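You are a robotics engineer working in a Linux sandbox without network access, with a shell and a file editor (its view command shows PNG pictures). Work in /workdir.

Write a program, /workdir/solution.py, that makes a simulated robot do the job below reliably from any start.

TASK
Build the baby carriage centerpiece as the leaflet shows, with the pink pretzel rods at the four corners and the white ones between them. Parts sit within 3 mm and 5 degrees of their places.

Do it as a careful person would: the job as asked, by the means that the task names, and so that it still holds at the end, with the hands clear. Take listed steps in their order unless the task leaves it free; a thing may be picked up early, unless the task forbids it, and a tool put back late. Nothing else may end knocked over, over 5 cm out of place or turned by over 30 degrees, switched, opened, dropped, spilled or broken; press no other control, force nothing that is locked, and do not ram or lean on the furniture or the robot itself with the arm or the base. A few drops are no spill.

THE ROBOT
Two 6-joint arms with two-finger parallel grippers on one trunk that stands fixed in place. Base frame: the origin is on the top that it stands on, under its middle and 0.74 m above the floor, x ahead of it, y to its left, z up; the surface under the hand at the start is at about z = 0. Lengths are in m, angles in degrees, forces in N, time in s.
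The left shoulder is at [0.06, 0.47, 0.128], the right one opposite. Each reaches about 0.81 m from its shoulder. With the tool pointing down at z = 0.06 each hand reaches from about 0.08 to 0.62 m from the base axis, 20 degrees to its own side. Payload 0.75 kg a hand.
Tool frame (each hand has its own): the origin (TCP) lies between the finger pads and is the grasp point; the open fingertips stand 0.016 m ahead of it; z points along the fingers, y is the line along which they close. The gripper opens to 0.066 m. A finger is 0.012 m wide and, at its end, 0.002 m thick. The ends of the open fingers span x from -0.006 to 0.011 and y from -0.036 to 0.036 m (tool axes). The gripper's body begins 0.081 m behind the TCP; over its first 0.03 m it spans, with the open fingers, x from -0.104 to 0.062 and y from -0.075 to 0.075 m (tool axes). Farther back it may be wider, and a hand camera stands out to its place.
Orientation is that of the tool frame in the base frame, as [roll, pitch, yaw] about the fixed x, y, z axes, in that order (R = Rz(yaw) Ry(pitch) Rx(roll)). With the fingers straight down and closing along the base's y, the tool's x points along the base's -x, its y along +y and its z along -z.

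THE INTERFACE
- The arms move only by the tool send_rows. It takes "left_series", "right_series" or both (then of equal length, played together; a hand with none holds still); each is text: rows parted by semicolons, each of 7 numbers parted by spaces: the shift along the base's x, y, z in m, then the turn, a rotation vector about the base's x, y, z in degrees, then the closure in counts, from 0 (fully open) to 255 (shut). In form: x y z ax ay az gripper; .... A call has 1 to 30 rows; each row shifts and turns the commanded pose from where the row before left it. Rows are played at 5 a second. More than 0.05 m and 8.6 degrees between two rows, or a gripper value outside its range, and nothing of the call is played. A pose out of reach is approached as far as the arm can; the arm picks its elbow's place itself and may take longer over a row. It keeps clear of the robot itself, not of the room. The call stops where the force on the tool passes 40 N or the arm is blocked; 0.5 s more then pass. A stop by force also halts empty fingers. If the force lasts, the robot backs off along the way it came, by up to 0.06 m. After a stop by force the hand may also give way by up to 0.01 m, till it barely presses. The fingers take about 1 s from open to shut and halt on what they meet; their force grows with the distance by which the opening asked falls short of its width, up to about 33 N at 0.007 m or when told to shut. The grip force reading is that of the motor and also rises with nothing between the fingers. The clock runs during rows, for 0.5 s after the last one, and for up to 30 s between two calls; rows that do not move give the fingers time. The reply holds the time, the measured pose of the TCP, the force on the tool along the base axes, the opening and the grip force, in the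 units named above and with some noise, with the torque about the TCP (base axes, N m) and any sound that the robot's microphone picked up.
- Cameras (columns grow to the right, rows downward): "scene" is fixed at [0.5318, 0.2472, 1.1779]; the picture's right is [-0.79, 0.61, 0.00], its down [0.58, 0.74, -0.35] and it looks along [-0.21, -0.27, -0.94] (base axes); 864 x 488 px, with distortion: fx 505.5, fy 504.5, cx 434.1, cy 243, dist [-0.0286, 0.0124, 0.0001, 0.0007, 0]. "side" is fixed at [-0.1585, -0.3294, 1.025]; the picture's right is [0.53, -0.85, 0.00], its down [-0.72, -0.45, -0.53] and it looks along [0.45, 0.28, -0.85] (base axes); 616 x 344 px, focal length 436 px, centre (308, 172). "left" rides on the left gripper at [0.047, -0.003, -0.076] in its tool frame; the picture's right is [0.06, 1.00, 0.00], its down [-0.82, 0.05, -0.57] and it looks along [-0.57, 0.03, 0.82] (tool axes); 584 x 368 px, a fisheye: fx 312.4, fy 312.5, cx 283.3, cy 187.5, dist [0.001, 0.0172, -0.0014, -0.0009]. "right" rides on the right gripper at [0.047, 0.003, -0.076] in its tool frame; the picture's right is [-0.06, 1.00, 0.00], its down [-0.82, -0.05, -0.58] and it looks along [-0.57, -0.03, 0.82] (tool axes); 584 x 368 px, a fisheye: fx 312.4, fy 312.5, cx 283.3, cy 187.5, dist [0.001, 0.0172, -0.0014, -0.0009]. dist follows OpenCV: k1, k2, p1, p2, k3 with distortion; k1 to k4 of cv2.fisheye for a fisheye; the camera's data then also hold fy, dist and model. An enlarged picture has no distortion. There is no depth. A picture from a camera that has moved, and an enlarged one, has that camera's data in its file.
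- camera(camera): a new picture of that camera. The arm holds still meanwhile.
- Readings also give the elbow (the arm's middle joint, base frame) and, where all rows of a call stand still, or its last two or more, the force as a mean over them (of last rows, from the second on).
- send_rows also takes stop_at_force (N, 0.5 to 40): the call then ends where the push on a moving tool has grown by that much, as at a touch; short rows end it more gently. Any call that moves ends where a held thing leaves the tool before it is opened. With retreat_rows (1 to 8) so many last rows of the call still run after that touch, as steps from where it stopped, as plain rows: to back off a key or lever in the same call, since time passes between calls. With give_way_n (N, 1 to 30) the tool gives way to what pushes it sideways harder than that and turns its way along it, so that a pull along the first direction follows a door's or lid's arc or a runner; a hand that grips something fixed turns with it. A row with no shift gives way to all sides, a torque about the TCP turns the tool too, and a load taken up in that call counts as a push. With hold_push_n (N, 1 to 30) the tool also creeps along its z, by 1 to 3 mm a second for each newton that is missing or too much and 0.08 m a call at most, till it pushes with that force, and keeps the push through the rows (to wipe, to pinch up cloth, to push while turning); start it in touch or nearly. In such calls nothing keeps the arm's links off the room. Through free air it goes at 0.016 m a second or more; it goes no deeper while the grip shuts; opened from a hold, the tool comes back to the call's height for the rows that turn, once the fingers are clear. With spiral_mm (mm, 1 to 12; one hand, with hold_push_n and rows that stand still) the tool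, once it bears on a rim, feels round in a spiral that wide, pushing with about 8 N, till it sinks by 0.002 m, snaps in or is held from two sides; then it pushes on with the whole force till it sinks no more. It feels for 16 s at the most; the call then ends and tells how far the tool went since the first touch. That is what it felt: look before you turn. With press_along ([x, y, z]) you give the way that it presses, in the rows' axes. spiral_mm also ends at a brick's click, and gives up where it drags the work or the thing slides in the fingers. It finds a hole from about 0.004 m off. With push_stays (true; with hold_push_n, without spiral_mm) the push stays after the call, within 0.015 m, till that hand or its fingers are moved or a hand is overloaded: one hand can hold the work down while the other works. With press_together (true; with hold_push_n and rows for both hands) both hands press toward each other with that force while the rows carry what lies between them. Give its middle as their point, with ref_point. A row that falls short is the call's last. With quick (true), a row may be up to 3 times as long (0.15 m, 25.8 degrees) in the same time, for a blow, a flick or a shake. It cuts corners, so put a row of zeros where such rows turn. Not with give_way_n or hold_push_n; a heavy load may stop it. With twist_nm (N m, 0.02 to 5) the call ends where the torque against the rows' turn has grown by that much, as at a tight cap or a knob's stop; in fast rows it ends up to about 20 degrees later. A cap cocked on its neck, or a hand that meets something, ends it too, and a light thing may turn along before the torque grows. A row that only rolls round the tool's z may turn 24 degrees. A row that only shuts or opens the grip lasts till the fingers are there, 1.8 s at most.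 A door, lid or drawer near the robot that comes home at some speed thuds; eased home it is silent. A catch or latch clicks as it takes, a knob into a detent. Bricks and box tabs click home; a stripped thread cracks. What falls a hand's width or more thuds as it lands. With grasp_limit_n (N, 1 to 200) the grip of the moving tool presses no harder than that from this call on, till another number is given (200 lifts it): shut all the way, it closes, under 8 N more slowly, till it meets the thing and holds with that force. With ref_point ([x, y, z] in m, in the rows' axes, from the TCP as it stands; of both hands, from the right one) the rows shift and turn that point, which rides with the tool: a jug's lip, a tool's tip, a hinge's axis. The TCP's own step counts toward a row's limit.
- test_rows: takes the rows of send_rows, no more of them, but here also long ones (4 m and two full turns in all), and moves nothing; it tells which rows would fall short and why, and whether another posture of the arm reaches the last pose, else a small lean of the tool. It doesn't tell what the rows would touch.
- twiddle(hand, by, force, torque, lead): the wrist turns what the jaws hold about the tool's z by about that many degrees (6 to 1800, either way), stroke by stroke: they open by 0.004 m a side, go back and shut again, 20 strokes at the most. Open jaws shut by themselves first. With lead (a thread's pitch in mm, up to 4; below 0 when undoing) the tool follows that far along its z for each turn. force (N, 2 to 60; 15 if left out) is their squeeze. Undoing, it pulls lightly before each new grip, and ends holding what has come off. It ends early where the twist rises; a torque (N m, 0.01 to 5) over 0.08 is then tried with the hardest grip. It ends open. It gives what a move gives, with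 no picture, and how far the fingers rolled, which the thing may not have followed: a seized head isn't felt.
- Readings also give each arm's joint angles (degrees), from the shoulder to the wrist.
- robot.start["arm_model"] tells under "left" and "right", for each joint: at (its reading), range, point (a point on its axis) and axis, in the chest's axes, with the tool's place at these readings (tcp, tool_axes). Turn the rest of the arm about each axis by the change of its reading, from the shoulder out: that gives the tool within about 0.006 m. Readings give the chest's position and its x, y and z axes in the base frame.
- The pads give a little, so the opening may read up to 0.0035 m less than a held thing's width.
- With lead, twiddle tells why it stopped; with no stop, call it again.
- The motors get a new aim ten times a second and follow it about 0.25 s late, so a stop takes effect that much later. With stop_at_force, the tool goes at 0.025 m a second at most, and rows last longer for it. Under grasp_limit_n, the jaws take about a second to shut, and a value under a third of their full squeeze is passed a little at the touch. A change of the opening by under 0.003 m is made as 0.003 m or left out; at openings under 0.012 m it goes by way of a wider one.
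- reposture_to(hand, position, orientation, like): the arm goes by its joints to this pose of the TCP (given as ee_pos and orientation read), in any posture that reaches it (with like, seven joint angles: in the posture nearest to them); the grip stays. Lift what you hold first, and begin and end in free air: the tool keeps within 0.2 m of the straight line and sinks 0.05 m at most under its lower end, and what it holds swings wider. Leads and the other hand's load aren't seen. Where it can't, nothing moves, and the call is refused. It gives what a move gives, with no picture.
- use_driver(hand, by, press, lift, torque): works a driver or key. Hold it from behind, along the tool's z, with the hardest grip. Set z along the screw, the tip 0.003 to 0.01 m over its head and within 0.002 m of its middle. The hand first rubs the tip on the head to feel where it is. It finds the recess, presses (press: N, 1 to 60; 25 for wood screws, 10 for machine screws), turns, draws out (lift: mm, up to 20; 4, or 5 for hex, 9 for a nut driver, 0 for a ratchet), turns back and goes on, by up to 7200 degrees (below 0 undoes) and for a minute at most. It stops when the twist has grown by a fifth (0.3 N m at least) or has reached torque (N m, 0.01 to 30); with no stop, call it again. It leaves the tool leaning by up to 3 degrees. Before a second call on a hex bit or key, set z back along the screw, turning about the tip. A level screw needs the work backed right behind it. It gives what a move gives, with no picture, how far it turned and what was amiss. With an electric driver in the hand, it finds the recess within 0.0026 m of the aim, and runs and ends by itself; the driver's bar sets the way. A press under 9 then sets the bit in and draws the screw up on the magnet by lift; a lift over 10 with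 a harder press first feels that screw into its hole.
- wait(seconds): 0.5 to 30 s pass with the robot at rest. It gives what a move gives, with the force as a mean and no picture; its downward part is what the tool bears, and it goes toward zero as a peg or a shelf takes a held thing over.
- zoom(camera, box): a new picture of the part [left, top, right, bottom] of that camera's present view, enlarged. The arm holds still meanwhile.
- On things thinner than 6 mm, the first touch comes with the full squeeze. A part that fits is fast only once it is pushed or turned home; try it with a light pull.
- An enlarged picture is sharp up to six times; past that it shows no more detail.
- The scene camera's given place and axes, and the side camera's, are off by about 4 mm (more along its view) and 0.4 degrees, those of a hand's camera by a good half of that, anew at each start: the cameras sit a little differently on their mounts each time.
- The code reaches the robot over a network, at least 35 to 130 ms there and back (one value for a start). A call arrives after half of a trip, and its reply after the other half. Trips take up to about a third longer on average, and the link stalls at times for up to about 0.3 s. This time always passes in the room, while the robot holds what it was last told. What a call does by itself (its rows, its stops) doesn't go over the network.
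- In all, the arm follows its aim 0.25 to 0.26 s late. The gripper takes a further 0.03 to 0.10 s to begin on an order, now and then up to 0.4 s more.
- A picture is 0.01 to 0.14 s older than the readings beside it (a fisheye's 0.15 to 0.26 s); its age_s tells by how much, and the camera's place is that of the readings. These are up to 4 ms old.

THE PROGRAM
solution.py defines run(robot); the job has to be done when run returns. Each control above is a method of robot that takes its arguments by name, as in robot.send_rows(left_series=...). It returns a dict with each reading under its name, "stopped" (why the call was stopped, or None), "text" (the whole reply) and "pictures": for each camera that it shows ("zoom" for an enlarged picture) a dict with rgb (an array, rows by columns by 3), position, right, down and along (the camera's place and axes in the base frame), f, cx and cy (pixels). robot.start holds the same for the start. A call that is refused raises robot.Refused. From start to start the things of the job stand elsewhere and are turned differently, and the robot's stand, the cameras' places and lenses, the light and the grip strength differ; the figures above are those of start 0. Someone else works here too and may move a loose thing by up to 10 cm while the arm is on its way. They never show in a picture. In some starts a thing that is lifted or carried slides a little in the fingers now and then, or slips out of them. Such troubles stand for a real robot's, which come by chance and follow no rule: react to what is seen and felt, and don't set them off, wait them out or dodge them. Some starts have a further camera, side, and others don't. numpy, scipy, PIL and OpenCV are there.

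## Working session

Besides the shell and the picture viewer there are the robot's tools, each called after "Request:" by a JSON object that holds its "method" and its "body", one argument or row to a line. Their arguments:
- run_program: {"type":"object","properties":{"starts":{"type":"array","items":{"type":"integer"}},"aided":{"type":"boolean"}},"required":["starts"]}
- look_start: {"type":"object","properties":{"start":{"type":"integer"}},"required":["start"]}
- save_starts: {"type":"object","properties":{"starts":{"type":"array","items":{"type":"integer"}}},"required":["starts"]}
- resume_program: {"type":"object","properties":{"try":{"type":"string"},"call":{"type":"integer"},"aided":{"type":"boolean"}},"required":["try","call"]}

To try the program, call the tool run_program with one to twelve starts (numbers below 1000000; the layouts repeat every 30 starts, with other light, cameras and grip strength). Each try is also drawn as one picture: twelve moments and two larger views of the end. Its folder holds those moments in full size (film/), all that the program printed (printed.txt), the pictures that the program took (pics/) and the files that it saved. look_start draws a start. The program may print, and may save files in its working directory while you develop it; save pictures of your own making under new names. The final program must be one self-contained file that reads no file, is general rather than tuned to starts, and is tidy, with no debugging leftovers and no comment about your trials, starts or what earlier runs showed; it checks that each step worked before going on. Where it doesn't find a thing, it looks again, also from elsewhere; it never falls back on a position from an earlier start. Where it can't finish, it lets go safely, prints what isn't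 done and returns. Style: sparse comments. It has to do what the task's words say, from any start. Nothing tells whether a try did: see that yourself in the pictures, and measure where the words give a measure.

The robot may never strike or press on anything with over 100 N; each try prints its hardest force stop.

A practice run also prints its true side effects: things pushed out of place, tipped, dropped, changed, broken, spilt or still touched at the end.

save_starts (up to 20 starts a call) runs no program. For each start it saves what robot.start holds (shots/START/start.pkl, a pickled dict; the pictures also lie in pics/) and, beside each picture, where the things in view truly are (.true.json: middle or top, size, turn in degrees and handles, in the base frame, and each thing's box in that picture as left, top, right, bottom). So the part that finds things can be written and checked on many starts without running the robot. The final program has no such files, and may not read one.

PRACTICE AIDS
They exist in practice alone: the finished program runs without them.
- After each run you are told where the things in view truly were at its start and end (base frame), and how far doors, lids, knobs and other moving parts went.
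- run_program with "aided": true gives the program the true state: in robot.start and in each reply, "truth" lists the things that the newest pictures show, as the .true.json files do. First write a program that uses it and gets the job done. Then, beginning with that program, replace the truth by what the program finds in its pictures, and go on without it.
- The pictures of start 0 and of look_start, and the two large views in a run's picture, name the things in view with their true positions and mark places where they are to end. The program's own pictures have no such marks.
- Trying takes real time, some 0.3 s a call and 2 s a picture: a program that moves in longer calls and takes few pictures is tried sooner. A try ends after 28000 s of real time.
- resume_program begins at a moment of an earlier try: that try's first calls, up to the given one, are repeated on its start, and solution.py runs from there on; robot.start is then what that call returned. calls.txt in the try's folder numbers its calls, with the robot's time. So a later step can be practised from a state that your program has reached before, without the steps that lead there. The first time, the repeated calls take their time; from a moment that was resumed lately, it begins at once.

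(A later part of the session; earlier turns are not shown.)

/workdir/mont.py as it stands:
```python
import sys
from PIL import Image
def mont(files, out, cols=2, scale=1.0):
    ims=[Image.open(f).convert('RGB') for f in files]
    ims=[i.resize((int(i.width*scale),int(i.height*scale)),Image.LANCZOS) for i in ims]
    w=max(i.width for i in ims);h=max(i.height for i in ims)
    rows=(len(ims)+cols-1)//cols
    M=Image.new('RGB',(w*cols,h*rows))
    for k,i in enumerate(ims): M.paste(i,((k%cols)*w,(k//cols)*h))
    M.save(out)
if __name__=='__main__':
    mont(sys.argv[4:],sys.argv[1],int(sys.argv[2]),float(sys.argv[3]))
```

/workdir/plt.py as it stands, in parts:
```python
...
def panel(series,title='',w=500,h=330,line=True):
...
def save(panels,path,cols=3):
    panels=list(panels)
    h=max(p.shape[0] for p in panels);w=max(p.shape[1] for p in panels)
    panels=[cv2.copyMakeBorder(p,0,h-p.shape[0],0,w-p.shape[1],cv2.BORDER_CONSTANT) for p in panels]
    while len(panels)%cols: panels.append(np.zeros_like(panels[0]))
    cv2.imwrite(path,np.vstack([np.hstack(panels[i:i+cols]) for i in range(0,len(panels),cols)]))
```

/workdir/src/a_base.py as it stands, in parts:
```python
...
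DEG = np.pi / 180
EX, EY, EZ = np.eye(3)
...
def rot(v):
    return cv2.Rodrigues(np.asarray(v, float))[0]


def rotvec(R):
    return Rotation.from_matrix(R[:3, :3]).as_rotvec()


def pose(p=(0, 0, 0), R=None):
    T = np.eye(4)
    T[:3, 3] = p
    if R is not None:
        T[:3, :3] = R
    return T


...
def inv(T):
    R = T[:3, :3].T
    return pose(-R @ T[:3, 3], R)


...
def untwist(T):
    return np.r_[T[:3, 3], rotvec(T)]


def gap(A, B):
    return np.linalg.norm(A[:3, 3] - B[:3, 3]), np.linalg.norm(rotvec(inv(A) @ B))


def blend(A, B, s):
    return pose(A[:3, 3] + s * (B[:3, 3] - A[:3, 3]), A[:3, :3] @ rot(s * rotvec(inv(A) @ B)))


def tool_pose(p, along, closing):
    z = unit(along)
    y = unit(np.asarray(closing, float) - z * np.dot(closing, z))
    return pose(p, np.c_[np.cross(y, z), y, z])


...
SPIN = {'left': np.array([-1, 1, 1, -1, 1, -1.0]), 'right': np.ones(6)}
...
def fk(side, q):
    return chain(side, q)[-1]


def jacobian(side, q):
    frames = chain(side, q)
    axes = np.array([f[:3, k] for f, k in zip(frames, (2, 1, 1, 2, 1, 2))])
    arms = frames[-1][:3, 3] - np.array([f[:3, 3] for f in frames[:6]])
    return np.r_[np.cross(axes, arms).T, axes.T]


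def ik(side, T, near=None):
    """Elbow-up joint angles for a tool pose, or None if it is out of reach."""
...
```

View /workdir/tmp/a.png

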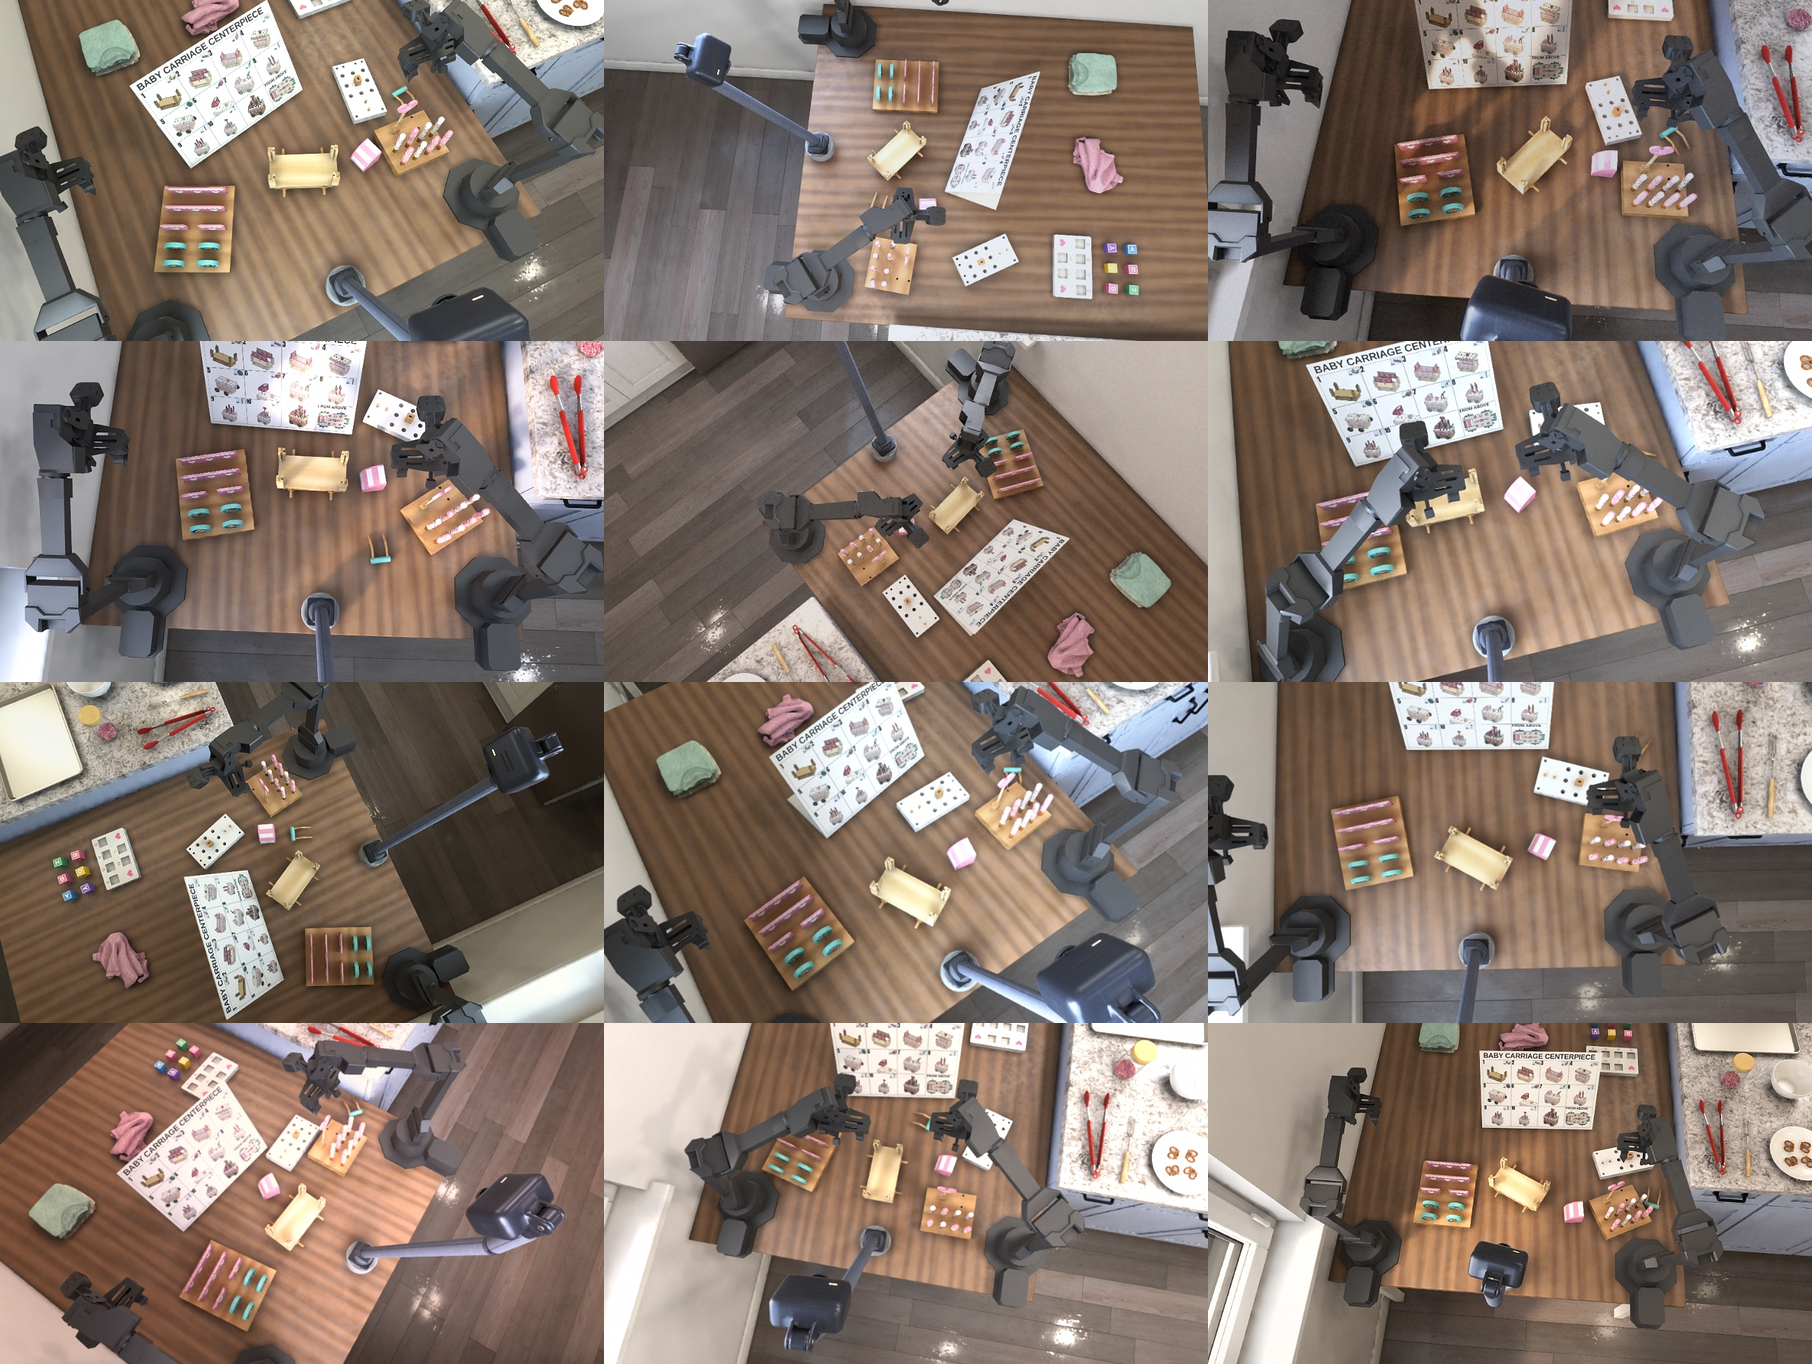

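```bash
cd /workdir; rm -f tmp/a.png; cat > tmp/hy.py <<'EOF'
import sys; sys.path.insert(0,'src');sys.path.insert(0,'.')
from a_base import *
import pickle,plt
np.set_printoptions(precision=2,suppress=True,linewidth=200)
st=pickle.load(open('shots/0/start.pkl','rb'))
log=pickle.load(open('runs/003_start0/log.pkl','rb'))
def rd(r,s='right'): return pose(r[s+'_ee_pos'],Rotation.from_euler('xyz',r[s+'_orientation'],degrees=True).as_matrix())
T=rd(st)
QC=[];QM=[];QJ=[];TA=[]
for i,(rows,k,r) in enumerate(log):
    for row in rows:
        T=pose(T[:3,3]+row[:3],rot(np.array(row[3:6])*DEG)@T[:3,:3])
    if i<4: continue
    qc=ik('right',T);qm=ik('right',rd(r));qj=np.array(r['right_joint angles'])[[0,1,3,4,5,6]]
    QC.append(qc/DEG);QM.append(qm/DEG);QJ.append(qj)
    TA.append(jacobian('right',qj*DEG).T@np.r_[r['right_wrist_force'],r['right_moment']])
QC,QM,QJ,TA=map(np.array,(QC,QM,QJ,TA))
print((QM-QJ).mean(0),(QM-QJ).std(0))
plt.save([plt.panel([(QC[:,j],QJ[:,j]-QC[:,j])],f'j{j+1} err vs cmd',w=400,h=260) for j in range(6)]+[plt.panel([(QJ[:,j]-QC[:,j],TA[:,j])],f'j{j+1} tau vs err',w=400,h=260,line=False) for j in range(6)],'tmp/a.png')
EOF
python3 tmp/hy.py
```

```text
[ 0.01  0.02 -0.02 -0.05 -0.    0.04] [0.04 0.04 0.07 0.04 0.06 0.04]
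```

View /workdir/tmp/a.png

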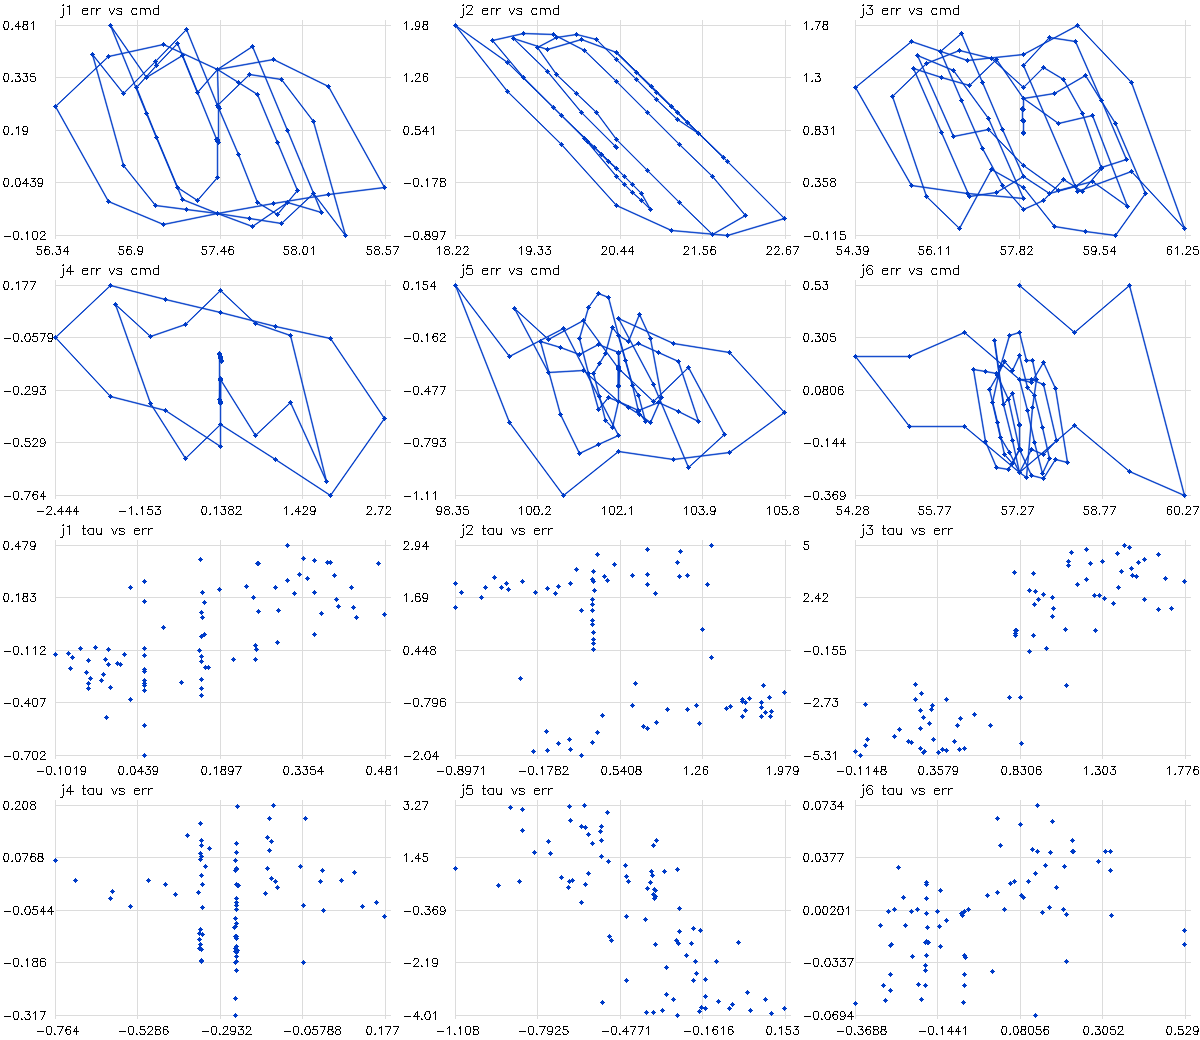

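```bash
cd /workdir; cat > tmp/exp.py <<'EOF'
import pickle, time
def rd(r,s): return pose(r[s+'_ee_pos'],Rotation.from_euler('xyz',r[s+'_orientation'],degrees=True).as_matrix())
def run(robot):
    log=[]
    cmd={}
    down=tool_pose((0,0,0),-EZ,EY)[:3,:3]
    def rep(s,T):
        r=robot.reposture_to(hand=s,position=list(T[:3,3]),orientation=list(Rotation.from_matrix(T[:3,:3]).as_euler('xyz',degrees=True)))
        cmd[s]=T; log.append(('rep',dict(cmd),{a:b for a,b in r.items() if a!='pictures'}))
        print(r['text'][:200].replace('\n',' '), np.round(untwist(inv(T)@rd(r,s))*1000,1))
    def go(tag,**paths):
        kw={}
        for s,path in paths.items():
            rows=[]
            for T in path:
                rows.append(' '.join(f'{v:.6f}' for v in np.r_[T[:3,3]-cmd[s][:3,3],rotvec(T[:3,:3]@cmd[s][:3,:3].T)/DEG,0]));cmd[s]=T
            kw[s+'_series']=';'.join(rows)
        r=robot.send_rows(**kw)
        if r['stopped']: print('STOP',r['stopped'])
        log.append((tag,dict(cmd),{a:b for a,b in r.items() if a!='pictures'}))
    rep('left',pose((0.3,0.42,0.3),down)); rep('right',pose((0.3,-0.42,0.3),down))
    poses=[(pose((0.3,0.3,0.15),down),pose((0.25,-0.47,0.28),down)),
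           (pose((0.25,0.06,0.18),down),pose((0.55,-0.4,0.14),down)),
           (tool_pose((0.3,0.15,0.2),(0.5,-0.6,-0.7),(0.6,0.5,0)),tool_pose((0.3,-0.1,0.28),(0.5,0.6,-0.5),(-0.6,0.5,0)))]
    for k,(A,B) in enumerate(poses):
        a,b=cmd['left'],cmd['right']
        go('go',left=[blend(a,A,s) for s in np.linspace(0,1,21)[1:]],right=[blend(b,B,s) for s in np.linspace(0,1,21)[1:]])
        qa,qb=ik('left',A),ik('right',B)
        amp=np.array([0.6,2.8,1.5,0.8,0.8,0.8])*DEG
        seq=list(np.linspace(0,1,5)[1:])+list(np.linspace(1,-1,17)[1:])+list(np.linspace(-1,1,17)[1:])+[0.5,0.5,0.5,-1,-1,-1,-0.5,-0.5,1,0.5,-1,-0.5,1,0.5]
        for u in seq:
            go(f'st{k}',left=[fk('left',qa+u*amp)],right=[fk('right',qb+u*amp)])
    pickle.dump(log,open('log.pkl','wb'))
EOF
cat src/a_base.py tmp/exp.py > solution.py
```

```text
(no output)
```

Request:
{"method": "run_program", "body": {
  "starts": [0,1,2]
}}

```text
start 0: the program crashed; ended at 82 s after 94 calls; force stops 0; side effects: none; picture: runs/004_start0/film.png
truly, at the start (base frame, m): carriage chassis middle [0.307, -0.012, 0.056], turned -140.0 degrees; long side panel middle [0.338, 0.28, 0.035], turned -65.0 degrees; short end panel middle [0.27, 0.303, 0.035], turned -65.0 degrees; long side panel middle [0.385, 0.302, 0.035], turned -65.0 degrees; short end panel middle [0.312, 0.213, 0.035], turned -65.0 degrees; carriage wheel middle [0.186, 0.259, 0.035], turned -65.0 degrees; carriage wheel middle [0.223, 0.177, 0.035], turned -65.0 degrees; carriage wheel middle [0.226, 0.278, 0.035], turned -65.0 degrees; carriage wheel middle [0.264, 0.196, 0.035], turned -65.0 degrees; carriage deck middle [0.533, -0.305, 0.026], turned 126.0 degrees; carriage hood middle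 [0.319, -0.228, 0.03], turned -76.0 degrees; carriage handle middle [0.12, -0.174, 0.005], turned -150.0 degrees; heart sign middle [0.373, -0.353, 0.113], turned -98.0 degrees; pink pretzel rod middle [0.28, -0.309, 0.073], turned -98.0 degrees; white pretzel rod middle [0.324, -0.316, 0.073], turned -98.0 degrees; pink pretzel rod middle [0.318, -0.355, 0.073], turned -98.0 degrees
truly, at the end (base frame, m): carriage chassis middle [0.307, -0.012, 0.056], turned -140.0 degrees; long side panel middle [0.338, 0.28, 0.035], turned -65.0 degrees; short end panel middle [0.27, 0.303, 0.035], turned -65.0 degrees; long side panel middle [0.385, 0.302, 0.035], turned -65.0 degrees; short end panel middle [0.312, 0.213, 0.035], turned -65.0 degrees; carriage wheel middle [0.186, 0.259, 0.035], turned -65.0 degrees; carriage wheel middle [0.223, 0.177, 0.035], turned -65.0 degrees; carriage wheel middle [0.226, 0.278, 0.035], turned -65.0 degrees; carriage wheel middle [0.264, 0.196, 0.035], turned -65.0 degrees; carriage deck middle [0.533, -0.305, 0.026], turned 126.0 degrees; carriage hood middle [0.319, -0.228, 0.03], turned -76.0 degrees; carriage handle middle [0.12, -0.174, 0.005], turned -150.0 degrees; heart sign middle [0.373, -0.353, 0.113], turned -98.0 degrees; pink pretzel rod middle [0.28, -0.309, 0.073], turned -98.0 degrees; white pretzel rod middle [0.324, -0.316, 0.073], turned -98.0 degrees; pink pretzel rod middle [0.318, -0.355, 0.073], turned -98.0 degrees
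clock: 1.0 left_ee_pos: [0.302, 0.4217, 0.2977] left_orientation: [179.8, -0.8, -179.9] left_wrist_force: [6.6, 0.1, 7.3] left_moment: [0.17, 0.3, -0.03] left_gripper_width: 0.0659 left_grip_force: 0. [-2.   1.7  2.3 -3.5 14.  -1.7]
clock: 2.3 left_ee_pos: [0.3016, 0.4205, 0.2973] left_orientation: [179.8, -0.8, 180.0] left_wrist_force: [5.0, -0.5, 4.5] left_moment: [0.12, 0.26, 0.0] left_gripper_width: 0.0659 left_grip_force: 0. [-4.3  1.9  5.4  5.3 24.4 -5.3]
Traceback (most recent call last):
  File "solution.py", line 169, in run
    go(f'st{k}',left=[fk('left',qa+u*amp)],right=[fk('right',qb+u*amp)])
    ~~^^^^^^^^^^^^^^^^^^^^^^^^^^^^^^^^^^^^^^^^^^^^^^^^^^^^^^^^^^^^^^^^^^
  File "solution.py", line 155, in go
    r=robot.send_rows(**kw)
Refused: row 1 steps farther than a row can; nothing moved

start 1: the program crashed; ended at 79 s after 94 calls; force stops 0; side effects: none; picture: runs/004_start1/film.png
truly, at the start (base frame, m): carriage chassis middle [0.33, -0.035, 0.056], turned -113.0 degrees; long side panel middle [0.353, 0.279, 0.035], turned -115.0 degrees; short end panel middle [0.327, 0.347, 0.035], turned -115.0 degrees; long side panel middle [0.4, 0.257, 0.035], turned -115.0 degrees; short end panel middle [0.284, 0.256, 0.035], turned -115.0 degrees; carriage wheel middle [0.239, 0.382, 0.035], turned -115.0 degrees; carriage wheel middle [0.2, 0.301, 0.035], turned -115.0 degrees; carriage wheel middle [0.279, 0.363, 0.035], turned -115.0 degrees; carriage wheel middle [0.241, 0.282, 0.035], turned -115.0 degrees; carriage deck middle [0.507, -0.308, 0.026], turned -7.0 degrees; carriage hood middle [0.299, -0.218, 0.03], turned -74.0 degrees; carriage handle middle [0.42, -0.427, 0.005], turned 7.0 degrees; heart sign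 middle [0.33, -0.333, 0.113], turned -91.0 degrees; pink pretzel rod middle [0.232, -0.302, 0.073], turned -91.0 degrees; white pretzel rod middle [0.276, -0.302, 0.073], turned -91.0 degrees; pink pretzel rod middle [0.275, -0.342, 0.073], turned -91.0 degrees
truly, at the end (base frame, m): carriage chassis middle [0.33, -0.035, 0.056], turned -113.0 degrees; long side panel middle [0.353, 0.279, 0.035], turned -115.0 degrees; short end panel middle [0.327, 0.347, 0.035], turned -115.0 degrees; long side panel middle [0.4, 0.257, 0.035], turned -115.0 degrees; short end panel middle [0.284, 0.256, 0.035], turned -115.0 degrees; carriage wheel middle [0.239, 0.382, 0.035], turned -115.0 degrees; carriage wheel middle [0.2, 0.301, 0.035], turned -115.0 degrees; carriage wheel middle [0.279, 0.363, 0.035], turned -115.0 degrees; carriage wheel middle [0.241, 0.282, 0.035], turned -115.0 degrees; carriage deck middle [0.507, -0.308, 0.026], turned -7.0 degrees; carriage hood middle [0.299, -0.218, 0.03], turned -74.0 degrees; carriage handle middle [0.42, -0.427, 0.005], turned 7.0 degrees; heart sign middle [0.33, -0.333, 0.113], turned -91.0 degrees; pink pretzel rod middle [0.232, -0.302, 0.073], turned -91.0 degrees; white pretzel rod middle [0.276, -0.302, 0.073], turned -91.0 degrees; pink pretzel rod middle [0.275, -0.342, 0.073], turned -91.0 degrees
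clock: 1.1 left_ee_pos: [0.3061, 0.4208, 0.2952] left_orientation: [179.7, -0.8, 180.0] left_wrist_force: [9.3, -1.5, 5.7] left_moment: [0.05, -0.29, 0.01] left_gripper_width: 0.0659 left_grip_force:  [-6.1  0.8  4.8 -5.2 14.   0. ]
clock: 2.1 left_ee_pos: [0.3047, 0.4202, 0.2943] left_orientation: [179.8, -1.0, 180.0] left_wrist_force: [11.1, -1.7, 5.1] left_moment: [0.04, -0.27, 0.02] left_gripper_width: 0.0659 left_grip_force: [-5.1  2.8  4.8  1.7 12.2 -0. ]
Traceback (most recent call last):
  File "solution.py", line 169, in run
    go(f'st{k}',left=[fk('left',qa+u*amp)],right=[fk('right',qb+u*amp)])
    ~~^^^^^^^^^^^^^^^^^^^^^^^^^^^^^^^^^^^^^^^^^^^^^^^^^^^^^^^^^^^^^^^^^^
  File "solution.py", line 155, in go
    r=robot.send_rows(**kw)
Refused: row 1 steps farther than a row can; nothing moved

start 2: the program crashed; ended at 84 s after 94 calls; force stops 0; side effects: none; picture: runs/004_start2/film.png
truly, at the start (base frame, m): carriage chassis middle [0.281, -0.009, 0.056], turned -131.0 degrees; long side panel middle [0.341, 0.262, 0.035], turned -89.0 degrees; short end panel middle [0.288, 0.311, 0.035], turned -89.0 degrees; long side panel middle [0.393, 0.263, 0.035], turned -89.0 degrees; short end panel middle [0.29, 0.211, 0.035], turned -89.0 degrees; carriage wheel middle [0.193, 0.303, 0.035], turned -89.0 degrees; carriage wheel middle [0.195, 0.213, 0.035], turned -89.0 degrees; carriage wheel middle [0.238, 0.304, 0.035], turned -89.0 degrees; carriage wheel middle [0.24, 0.214, 0.035], turned -89.0 degrees; carriage deck middle [0.609, -0.362, 0.026], turned -152.0 degrees; carriage hood middle [0.401, -0.192, 0.03], turned -85.0 degrees; carriage handle middle [0.227, -0.197, 0.005], turned -104.0 degrees; heart sign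 middle [0.339, -0.376, 0.113], turned -96.0 degrees; pink pretzel rod middle [0.243, -0.338, 0.073], turned -94.0 degrees; white pretzel rod middle [0.291, -0.338, 0.073], turned -95.0 degrees; pink pretzel rod middle [0.284, -0.378, 0.073], turned -93.0 degrees
truly, at the end (base frame, m): carriage chassis middle [0.281, -0.009, 0.056], turned -131.0 degrees; long side panel middle [0.341, 0.262, 0.035], turned -89.0 degrees; short end panel middle [0.288, 0.311, 0.035], turned -89.0 degrees; long side panel middle [0.393, 0.263, 0.035], turned -89.0 degrees; short end panel middle [0.29, 0.211, 0.035], turned -89.0 degrees; carriage wheel middle [0.193, 0.303, 0.035], turned -89.0 degrees; carriage wheel middle [0.195, 0.213, 0.035], turned -89.0 degrees; carriage wheel middle [0.238, 0.304, 0.035], turned -89.0 degrees; carriage wheel middle [0.24, 0.214, 0.035], turned -89.0 degrees; carriage deck middle [0.609, -0.362, 0.026], turned -152.0 degrees; carriage hood middle [0.401, -0.192, 0.03], turned -85.0 degrees; carriage handle middle [0.227, -0.197, 0.005], turned -104.0 degrees; heart sign middle [0.339, -0.376, 0.113], turned -96.0 degrees; pink pretzel rod middle [0.243, -0.338, 0.073], turned -94.0 degrees; white pretzel rod middle [0.291, -0.338, 0.073], turned -95.0 degrees; pink pretzel rod middle [0.284, -0.378, 0.073], turned -93.0 degrees
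clock: 1.1 left_ee_pos: [0.3067, 0.4201, 0.2951] left_orientation: [179.9, -1.1, -179.9] left_wrist_force: [9.7, -1.2, 6.2] left_moment: [0.05, -0.39, 0.0] left_gripper_width: 0.0659 left_grip_force:  [-6.7  0.1  4.9 -1.7 19.2 -1.7]
clock: 2.4 left_ee_pos: [0.3047, 0.4197, 0.2949] left_orientation: [179.9, -1.1, 180.0] left_wrist_force: [9.9, -2.3, 5.7] left_moment: [0.01, -0.36, -0.02] left_gripper_width: 0.0659 left_grip_force: [-5.   2.4  5.1  1.8 14.  -3.5]
Traceback (most recent call last):
  File "solution.py", line 169, in run
    go(f'st{k}',left=[fk('left',qa+u*amp)],right=[fk('right',qb+u*amp)])
    ~~^^^^^^^^^^^^^^^^^^^^^^^^^^^^^^^^^^^^^^^^^^^^^^^^^^^^^^^^^^^^^^^^^^
  File "solution.py", line 155, in go
    r=robot.send_rows(**kw)
Refused: row 1 steps farther than a row can; nothing moved
```

```bash
cd /workdir; ls runs
```

```text
002_start0
003_start0
004_start0
004_start1
004_start2
```

```bash
cd /workdir; cat > tmp/exp.py <<'EOF'
import pickle, time
def rd(r,s): return pose(r[s+'_ee_pos'],Rotation.from_euler('xyz',r[s+'_orientation'],degrees=True).as_matrix())
def run(robot):
    log=[]
    try: run2(robot,log)
    finally: pickle.dump(log,open('log.pkl','wb'))
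def run2(robot,log):
    cmd={}
    down=tool_pose((0,0,0),-EZ,EY)[:3,:3]
    def rep(s,T):
        r=robot.reposture_to(hand=s,position=list(T[:3,3]),orientation=list(Rotation.from_matrix(T[:3,:3]).as_euler('xyz',degrees=True)))
        cmd[s]=T; log.append(('rep',dict(cmd),{a:b for a,b in r.items() if a!='pictures'}))
    def go(tag,n=1,g=0,**goals):
        for s,T in goals.items():
            d,a=gap(cmd[s],T); n=max(n,int(d/0.04)+1,int(a/(7*DEG))+1)
        kw={}
        for s,G in goals.items():
            rows=[];A=cmd[s]
            for u in np.linspace(0,1,n+1)[1:]:
                T=blend(A,G,u)
                rows.append(' '.join(f'{v:.6f}' for v in np.r_[T[:3,3]-cmd[s][:3,3],rotvec(T[:3,:3]@cmd[s][:3,:3].T)/DEG,g]));cmd[s]=T
            kw[s+'_series']=';'.join(rows)
        r=robot.send_rows(**kw)
        if r['stopped']: print('STOP',tag,r['stopped'])
        log.append((tag,dict(cmd),{a:b for a,b in r.items() if a!='pictures'}))
    rep('left',pose((0.3,0.42,0.3),down)); rep('right',pose((0.3,-0.42,0.3),down))
    poses=[(pose((0.3,0.3,0.15),down),pose((0.25,-0.47,0.28),down)),
           (pose((0.25,0.06,0.18),down),pose((0.55,-0.4,0.14),down)),
           (tool_pose((0.3,0.15,0.2),(0.5,-0.6,-0.7),(0.6,0.5,0)),tool_pose((0.3,-0.1,0.28),(0.5,0.6,-0.5),(-0.6,0.5,0)))]
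    for k,(A,B) in enumerate(poses):
        if k==2: go('go',right=pose((0.45,-0.4,0.28),down))
        go('go',n=15,left=A,right=B)
        qa,qb=ik('left',A),ik('right',B)
        amp=np.array([0.6,2.8,1.5,0.8,0.8,0.8])*DEG
        seq=list(np.linspace(0,1,5)[1:])+list(np.linspace(1,-1,17)[1:])+list(np.linspace(-1,1,17)[1:])+[0.5,0.5,0.5,-1,-1,-1,-0.5,-0.5,1,0.5,-1,-0.5,1,0.5]
        for u in seq:
            go(f'st{k}',left=fk('left',qa+u*amp),right=fk('right',qb+u*amp))
    def shots(s,tag):
        robot.camera(camera=s)
        robot.zoom(camera=s,box=[175,0,409,147])
        robot.zoom(camera=s,box=[175,100,409,247])
        print(tag,end=';')
    def look(s,tag,target,azim,tilt,back,up=0.0):
        # tool leans by tilt toward azim; target lies ahead of the TCP
        h=np.array([np.cos(azim*DEG),np.sin(azim*DEG),0]);z=h*np.sin(tilt*DEG)-EZ*np.cos(tilt*DEG)
        T=tool_pose(np.array(target)-z*back+EZ*up,z,np.cross(EZ,h))
        q=ik(s,T)
        if q is None: print('unreach',tag);return
        go(tag,n=10,**{s:T}); robot.wait(seconds=0.5); shots(s,tag)
    go('park',n=10,right=pose((0.3,-0.42,0.3),down))
    look('left','post',(0.36,0.085,0.11),-50,0,0.04)
    look('left','post2',(0.36,0.085,0.11),-50,35,0.05)
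    look('left','chassis',(0.307,-0.012,0.06),-50,35,0.13)
    look('left','axle',(0.225,0.0,0.03),-55,35,0.12)
    go('up',n=10,left=pose((0.25,0.2,0.2),down))
    look('left','wheel',(0.223,0.177,0.045),25,0,0.05)
    look('left','wheel2',(0.223,0.177,0.035),-20,35,0.08)
    look('left','panel',(0.312,0.213,0.05),-65,0,0.05)
    go('park',n=10,left=pose((0.3,0.42,0.3),down))
    look('right','sign',(0.373,-0.353,0.17),0,20,0.09)
    look('right','rods',(0.32,-0.33,0.12),20,0,0.12)
    go('up',n=10,right=pose((0.5,-0.33,0.25),down))
    look('right','deck',(0.533,-0.305,0.03),20,0,0.08)
    look('right','deck2',(0.533,-0.305,0.03),20,30,0.14)
    go('up',n=10,right=pose((0.45,-0.25,0.25),down))
    look('right','hood',(0.319,-0.228,0.04),45,0,0.2)
    go('up',n=10,right=pose((0.15,-0.2,0.25),down))
    look('right','handle',(0.12,-0.174,0.01),75,0,0.07)
    for g in (128,200,255):
        go('grip',n=5,g=g,right=cmd['right']); robot.camera(camera='right')
EOF
cat src/a_base.py tmp/exp.py > solution.py
```

```text
(no output)
```

Request:
{"method": "run_program", "body": {
  "starts": [0]
}}

```text
start 0: the program ran to its end; ended at 211 s after 233 calls; force stops 0; side effects: none; picture: runs/005_start0/film.png
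truly, at the start (base frame, m): carriage chassis middle [0.307, -0.012, 0.056], turned -140.0 degrees; long side panel middle [0.338, 0.28, 0.035], turned -65.0 degrees; short end panel middle [0.27, 0.303, 0.035], turned -65.0 degrees; long side panel middle [0.385, 0.302, 0.035], turned -65.0 degrees; short end panel middle [0.312, 0.213, 0.035], turned -65.0 degrees; carriage wheel middle [0.186, 0.259, 0.035], turned -65.0 degrees; carriage wheel middle [0.223, 0.177, 0.035], turned -65.0 degrees; carriage wheel middle [0.226, 0.278, 0.035], turned -65.0 degrees; carriage wheel middle [0.264, 0.196, 0.035], turned -65.0 degrees; carriage deck middle [0.533, -0.305, 0.026], turned 126.0 degrees; carriage hood middle [0.319, -0.228, 0.03], turned -76.0 degrees; carriage handle middle [0.12, -0.174, 0.005], turned -150.0 degrees; heart sign middle [0.373, -0.353, 0.113], turned -98.0 degrees; pink pretzel rod middle [0.28, -0.309, 0.073], turned -98.0 degrees; white pretzel rod middle [0.324, -0.316, 0.073], turned -98.0 degrees; pink pretzel rod middle [0.318, -0.355, 0.073], turned -98.0 degrees
truly, at the end (base frame, m): carriage chassis middle [0.307, -0.012, 0.056], turned -140.0 degrees; long side panel middle [0.338, 0.28, 0.035], turned -65.0 degrees; short end panel middle [0.27, 0.303, 0.035], turned -65.0 degrees; long side panel middle [0.385, 0.302, 0.035], turned -65.0 degrees; short end panel middle [0.312, 0.213, 0.035], turned -65.0 degrees; carriage wheel middle [0.186, 0.259, 0.035], turned -65.0 degrees; carriage wheel middle [0.223, 0.177, 0.035], turned -65.0 degrees; carriage wheel middle [0.226, 0.278, 0.035], turned -65.0 degrees; carriage wheel middle [0.264, 0.196, 0.035], turned -65.0 degrees; carriage deck middle [0.533, -0.305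, 0.026], turned 126.0 degrees; carriage hood middle [0.319, -0.228, 0.03], turned -76.0 degrees; carriage handle middle [0.074, -0.261, 0.005], turned -149.0 degrees; heart sign middle [0.372, -0.351, 0.113], turned -98.0 degrees; pink pretzel rod middle [0.279, -0.309, 0.073], turned -98.0 degrees; white pretzel rod middle [0.323, -0.315, 0.073], turned -98.0 degrees; pink pretzel rod middle [0.317, -0.355, 0.073], turned -98.0 degrees
post;post2;chassis;axle;wheel;wheel2;panel;sign;rods;deck;deck2;hood;handle;
```

```bash
cd /workdir; rm -f tmp/a.png; cat > tmp/hy.py <<'EOF'
import sys; sys.path.insert(0,'src');sys.path.insert(0,'.')
from a_base import *
import pickle,plt
np.set_printoptions(precision=2,suppress=True,linewidth=200)
log=pickle.load(open('runs/005_start0/log.pkl','rb'))
def rd(r,s='right'): return pose(r[s+'_ee_pos'],Rotation.from_euler('xyz',r[s+'_orientation'],degrees=True).as_matrix())
def qread(r,s):
    q=np.array(r[s+'_joint angles'])[[0,1,3,4,5,6]]*DEG*SPIN[s]
    T=rd(r,s);F=fk(s,q)
    e=np.r_[T[:3,3]-F[:3,3],rotvec(T[:3,:3]@F[:3,:3].T)]
    W=np.r_[[1/1e-4]*3,[1/(0.05*DEG)]*3]
    A=np.r_[jacobian(s,q)*W[:,None],np.eye(6)/(0.05*DEG)]
    return q+np.linalg.lstsq(A,np.r_[e*W,np.zeros(6)],rcond=None)[0]
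P=[]
for s in('left','right'):
  D=[]
  for k in range(3):
    L=[l for l in log if l[0]==f'st{k}']
    QM=np.array([qread(l[2],s) for l in L]);QC=np.array([ik(s,l[1][s],q) for l,q in zip(L,QM)])
    D.append((QC/DEG,QM/DEG))
    print(s,k,QC[0]/DEG)
  for j in range(6):
    P.append(plt.panel([(QC[:,j]-QC[:,j].mean(),QM[:,j]-QC[:,j]) for QC,QM in D],f'{s} j{j+1}',w=480,h=280))
plt.save(P,'tmp/a.png')
EOF
python3 tmp/hy.py
```

```text
left 0 [-35.16  -9.37 116.71   0.2   73.94 -35.11]
left 1 [-64.99  19.32  74.33   0.2   87.62 -64.94]
left 2 [-54.72 -16.47 126.78   9.14  23.18 -11.16]
right 0 [  0.15 -30.22 109.01   0.2  102.49   0.2 ]
right 1 [ 8.28 29.3  66.19  0.2  85.78  8.33]
right 2 [ 61.36 -14.62 114.39 -21.33  26.22  25.71]
```

View /workdir/tmp/a.png

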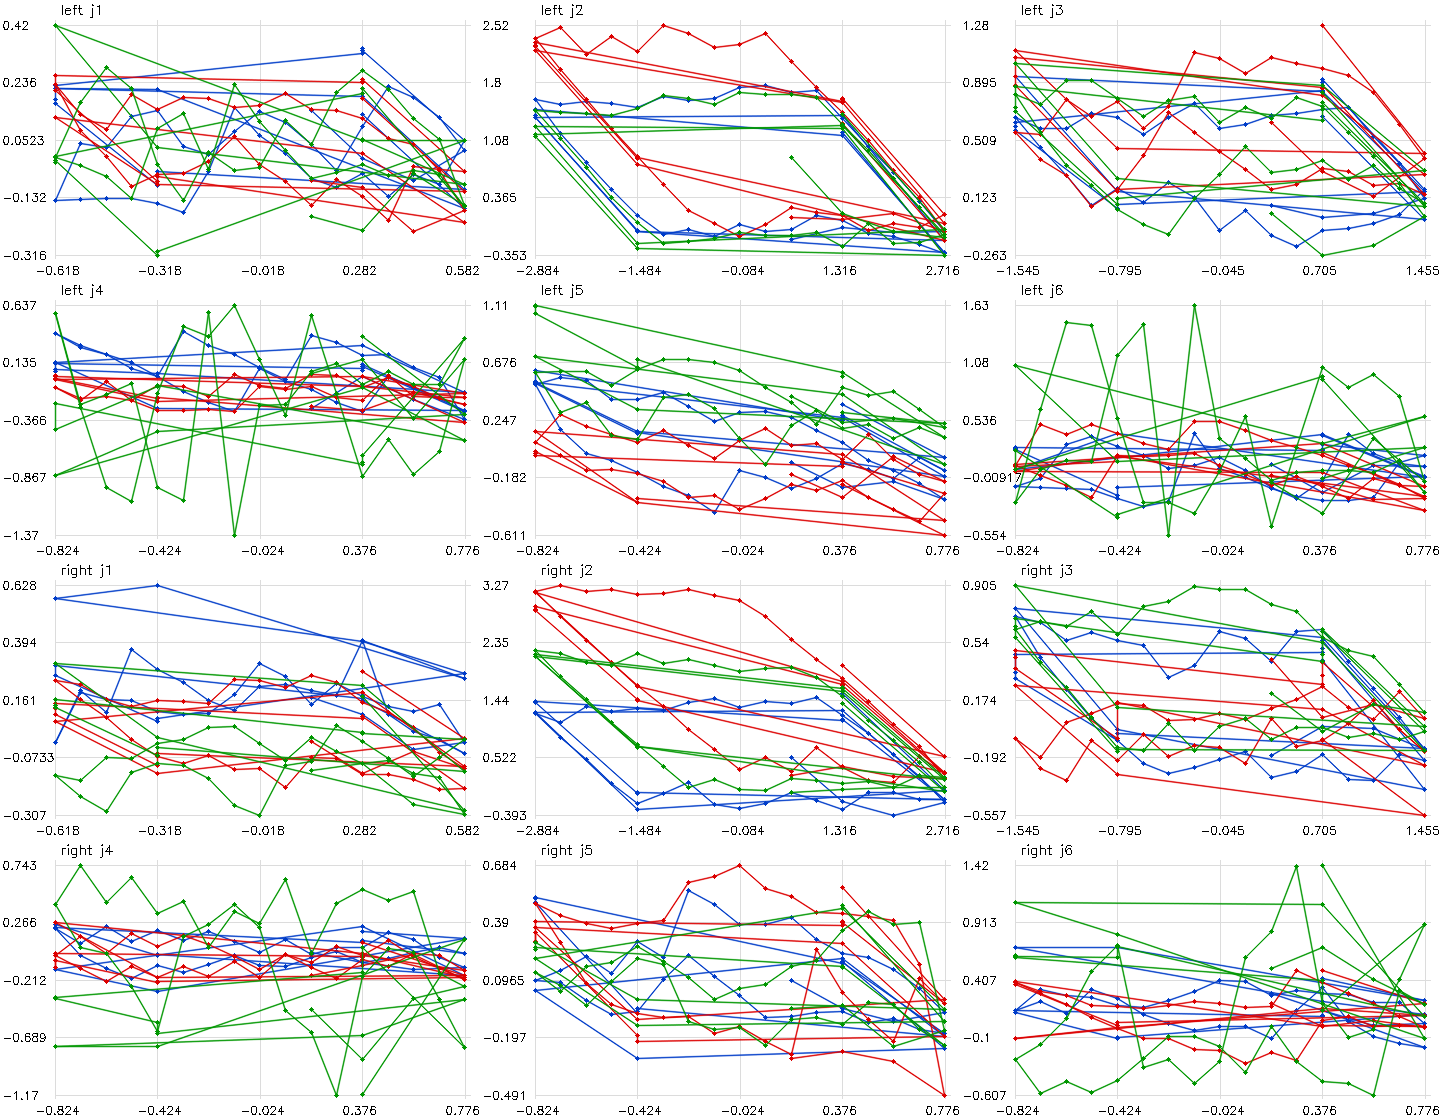

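```bash
cd /workdir; sed -i '/^P=\[\]/,$d' tmp/hy.py; cp tmp/hy.py tmp/hy0.py; cat >> tmp/hy.py <<'EOF'
for s,k in(('left',2),('left',0),('right',1)):
    L=[l for l in log if l[0]==f'st{k}']
    QM=np.array([qread(l[2],s) for l in L]);QC=np.array([ik(s,l[1][s],q) for l,q in zip(L,QM)])
    print(s,k)
    for i in list(range(10,20))+list(range(27,42)):
        l=L[i];T=rd(l[2],s);C=l[1][s]
        print(i,(QM[i]-QC[i])/DEG,(T[:3,3]-C[:3,3])*1000,rotvec(T[:3,:3]@C[:3,:3].T)/DEG)
EOF
python3 tmp/hy.py | head -54; head -8 runs/005_start0/calls.txt | cut -c1-250
```

```text
left 2
10 [ 0.11  1.64  0.73 -0.33  0.49  0.57] [ -1.04   2.52 -18.12] [ 2.38  1.53 -0.11]
11 [-0.04  1.67  0.62  0.17  0.61  0.05] [ -1.1   2.  -17.8] [2.49 1.43 0.  ]
12 [-0.05  1.53  0.8   0.64  0.67 -0.35] [ -1.03   3.05 -18.3 ] [2.56 1.39 0.05]
13 [ 0.01  1.6   0.77  0.36  0.7  -0.25] [ -0.84   2.76 -18.71] [2.58 1.57 0.17]
14 [-0.14  1.64  0.66  0.45  0.7  -0.25] [ -1.22   1.64 -18.23] [2.58 1.44 0.02]
15 [-0.02  1.48  0.78 -0.14  0.62  0.55] [ -1.48   1.99 -17.97] [ 2.55  1.36 -0.21]
16 [ 0.22  1.39  0.91 -1.08  0.5   1.44] [ -1.31   2.4  -18.21] [ 2.37  1.6  -0.33]
17 [ 0.29  1.41  0.91 -0.96  0.61  1.46] [ -0.72   2.77 -18.67] [ 2.58  1.54 -0.31]
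18 [ 0.17  1.43  0.75 -0.26  0.61  0.64] [ -0.1    2.1  -17.45] [ 2.48  1.39 -0.04]
19 [-0.    1.45  0.82  0.56  0.6  -0.25] [ -0.16   2.   -18.03] [2.57 1.31 0.11]
27 [ 0.11 -0.07  0.28 -0.24  0.11  0.36] [-0.4  1.5 -1.9] [ 0.3   0.16 -0.03]
28 [ 0.02 -0.11  0.46 -0.23 -0.08  0.17] [-1.24  1.42 -2.52] [ 0.18  0.26 -0.05]
29 [-0.07 -0.12  0.29  0.05  0.21 -0.04] [-1.26  1.3  -1.85] [ 0.31  0.21 -0.07]
30 [-0.05 -0.08  0.31  0.13  0.32  0.04] [-1.25  1.74 -2.5 ] [ 0.53  0.22 -0.09]
31 [-0.03 -0.25  0.37 -0.06  0.18  0.06] [-1.42  1.76 -1.46] [ 0.22  0.24 -0.08]
32 [-0.06  0.04  0.24  0.05  0.21  0.05] [-1.07  1.14 -2.54] [ 0.44  0.22 -0.1 ]
33 [-0.05 -0.21  0.34 -0.06  0.11  0.04] [-1.38  1.38 -1.33] [ 0.18  0.18 -0.01]
34 [-0.06 -0.2   0.19 -0.05  0.19  0.15] [-1.18  1.   -0.45] [ 0.13  0.03 -0.12]
35 [-0.16 -0.1   0.08  0.35  0.12 -0.15] [-0.85  0.18 -0.07] [ 0.21 -0.13 -0.15]
36 [ 0.22  1.26  0.76 -0.67  0.6   0.92] [ -1.62   3.76 -15.86] [ 2.15  1.51 -0.06]
37 [ 0.22  1.25  0.72 -0.73  0.57  0.94] [ -1.52   3.46 -15.36] [ 2.07  1.44 -0.06]
38 [ 0.2   1.26  0.64 -0.76  0.6   0.95] [ -1.42   3.16 -14.96] [ 2.02  1.5  -0.13]
39 [-0.    1.15  0.87 -0.22  1.11  0.07] [ -1.86   3.1  -17.83] [2.49 1.84 0.16]
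40 [-0.02  1.15  0.72 -0.45  1.09  0.25] [ -1.96   2.4  -16.73] [2.26 1.8  0.1 ]
41 [-0.01  1.13  0.7  -0.45  1.05  0.25] [ -1.86   2.3  -16.23] [2.26 1.8  0.1 ]
left 0
10 [ 0.11  1.76  0.62 -0.02  0.31  0.06] [ -2.87   2.55 -11.97] [1.55 2.13 0.11]
11 [0.14 1.74 0.59 0.1  0.3  0.18] [ -2.3   2.9 -11.7] [ 1.6   2.1  -0.03]
12 [0.08 1.6  0.75 0.2  0.23 0.1 ] [ -2.7    3.24 -11.95] [ 1.65  1.96 -0.07]
13 [0.01 1.57 0.66 0.29 0.34 0.08] [ -2.59   3.07 -11.42] [ 1.7   1.93 -0.11]
14 [0.03 1.63 0.55 0.4  0.45 0.2 ] [ -2.04   3.28 -11.21] [ 1.85  1.89 -0.26]
15 [0.15 1.48 0.66 0.01 0.4  0.28] [ -2.68   2.88 -11.12] [ 1.5   2.05 -0.11]
16 [0.13 1.54 0.69 0.14 0.4  0.38] [ -2.49   3.17 -11.66] [ 1.65  2.   -0.26]
17 [0.03 1.56 0.59 0.21 0.54 0.3 ] [ -2.57   2.94 -11.31] [ 1.71  2.06 -0.32]
18 [ 0.04  1.52  0.59  0.27  0.56 -0.02] [ -2.43   3.1  -11.18] [1.76 2.02 0.03]
19 [-0.14  1.58  0.66  0.39  0.51 -0.1 ] [ -2.77   2.64 -11.97] [ 1.93  1.97 -0.13]
27 [ 0.07  0.03 -0.1   0.08 -0.13  0.08] [ 1.1 -0.1  0.4] [ 0.  -0.2 -0. ]
28 [ 0.01 -0.07  0.04 -0.03 -0.18 -0.01] [ 0.33 -0.35  0.13] [-0.15 -0.17  0.05]
29 [-0.07 -0.04 -0.14 -0.1  -0.26 -0.12] [ 0.88 -1.52  0.84] [-0.29 -0.33  0.1 ]
30 [-0.1   0.14 -0.21 -0.21 -0.19 -0.19] [ 0.75 -2.    0.22] [-0.33 -0.1   0.15]
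31 [-0.06  0.07 -0.1  -0.29 -0.08 -0.23] [-0.05 -1.5   0.08] [-0.27  0.03  0.3 ]
32 [-0.13 -0.08 -0.09  0.01 -0.12 -0.23] [ 0.37 -1.    0.82] [-0.11 -0.25  0.13]
33 [-0.06 -0.12 -0.05 -0.08 -0.19 -0.2 ] [ 0.41 -1.02  0.74] [-0.25 -0.32  0.18]
34 [-0.09 -0.23  0.01 -0.17 -0.03  0.13] [-0.52 -0.85  1.14] [-0.28 -0.1  -0.18]
35 [ 0.05 -0.34  0.18 -0.29 -0.13  0.2 ] [-0.83 -0.29  0.81] [-0.41 -0.07 -0.04]
36 [0.34 1.18 0.92 0.1  0.28 0.3 ] [ -3.45   4.9  -10.12] [1.43 1.92 0.02]
37 [0.35 1.13 0.9  0.07 0.25 0.26] [-3.35  4.7  -9.82] [1.33 1.82 0.12]
38 [0.33 1.14 0.84 0.09 0.24 0.24] [-3.15  4.5  -9.62] [1.33 1.72 0.13]
39 [0.23 1.46 0.63 0.12 0.62 0.27] [ -2.37   3.64 -11.17] [ 1.72  2.07 -0.04]
40 [0.18 1.39 0.6  0.05 0.53 0.26] [ -2.37   3.04 -10.67] [ 1.53  1.97 -0.04]
41 [0.17 1.36 0.58 0.07 0.52 0.25] [ -2.27   2.94 -10.37] [ 1.53  1.87 -0.04]
right 1
10 [ 0.21  2.77  0.05 -0.    0.57  0.16] [ -2.55   1.46 -24.01] [-0.51  3.35  0.05]
1 1.0 s reposture_to
2 2.3 s reposture_to
3 5.9 s send_rows
4 6.7 s send_rows
5 7.5 s send_rows
6 8.3 s send_rows
7 9.1 s send_rows
8 9.9 s send_rows
```

```bash
cd /workdir; rm -f tmp/a.png tmp/b.png; P=runs/005_start0/pics; ls $P | grep png | tr '\n' ' '; cat $P/002_zoom.json; echo; cat $P/001_left.json; python3 mont.py tmp/a.png 3 1 $(ls $P/*.png | grep -v /000_ | head -21)
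```

```text
000_left.png 000_right.png 000_scene.png 000_side.png 184_left.png 185_zoom.png 186_zoom.png 189_left.png 190_zoom.png 191_zoom.png 195_left.png 196_zoom.png 197_zoom.png 200_left.png 201_zoom.png 202_zoom.png 207_left.png 208_zoom.png 209_zoom.png 212_left.png 213_zoom.png 214_zoom.png 218_left.png 219_zoom.png 220_zoom.png 224_right.png 225_zoom.png 226_zoom.png 230_right.png 231_zoom.png 232_zoom.png 236_right.png 237_zoom.png 238_zoom.png 242_right.png 243_zoom.png 244_zoom.png 248_right.png 249_zoom.png 250_zoom.png 255_right.png 256_zoom.png 257_zoom.png 259_right.png 261_right.png 263_right.png cat: runs/005_start0/pics/002_zoom.json: No such file or directory
cat: runs/005_start0/pics/001_left.json: No such file or directory
```

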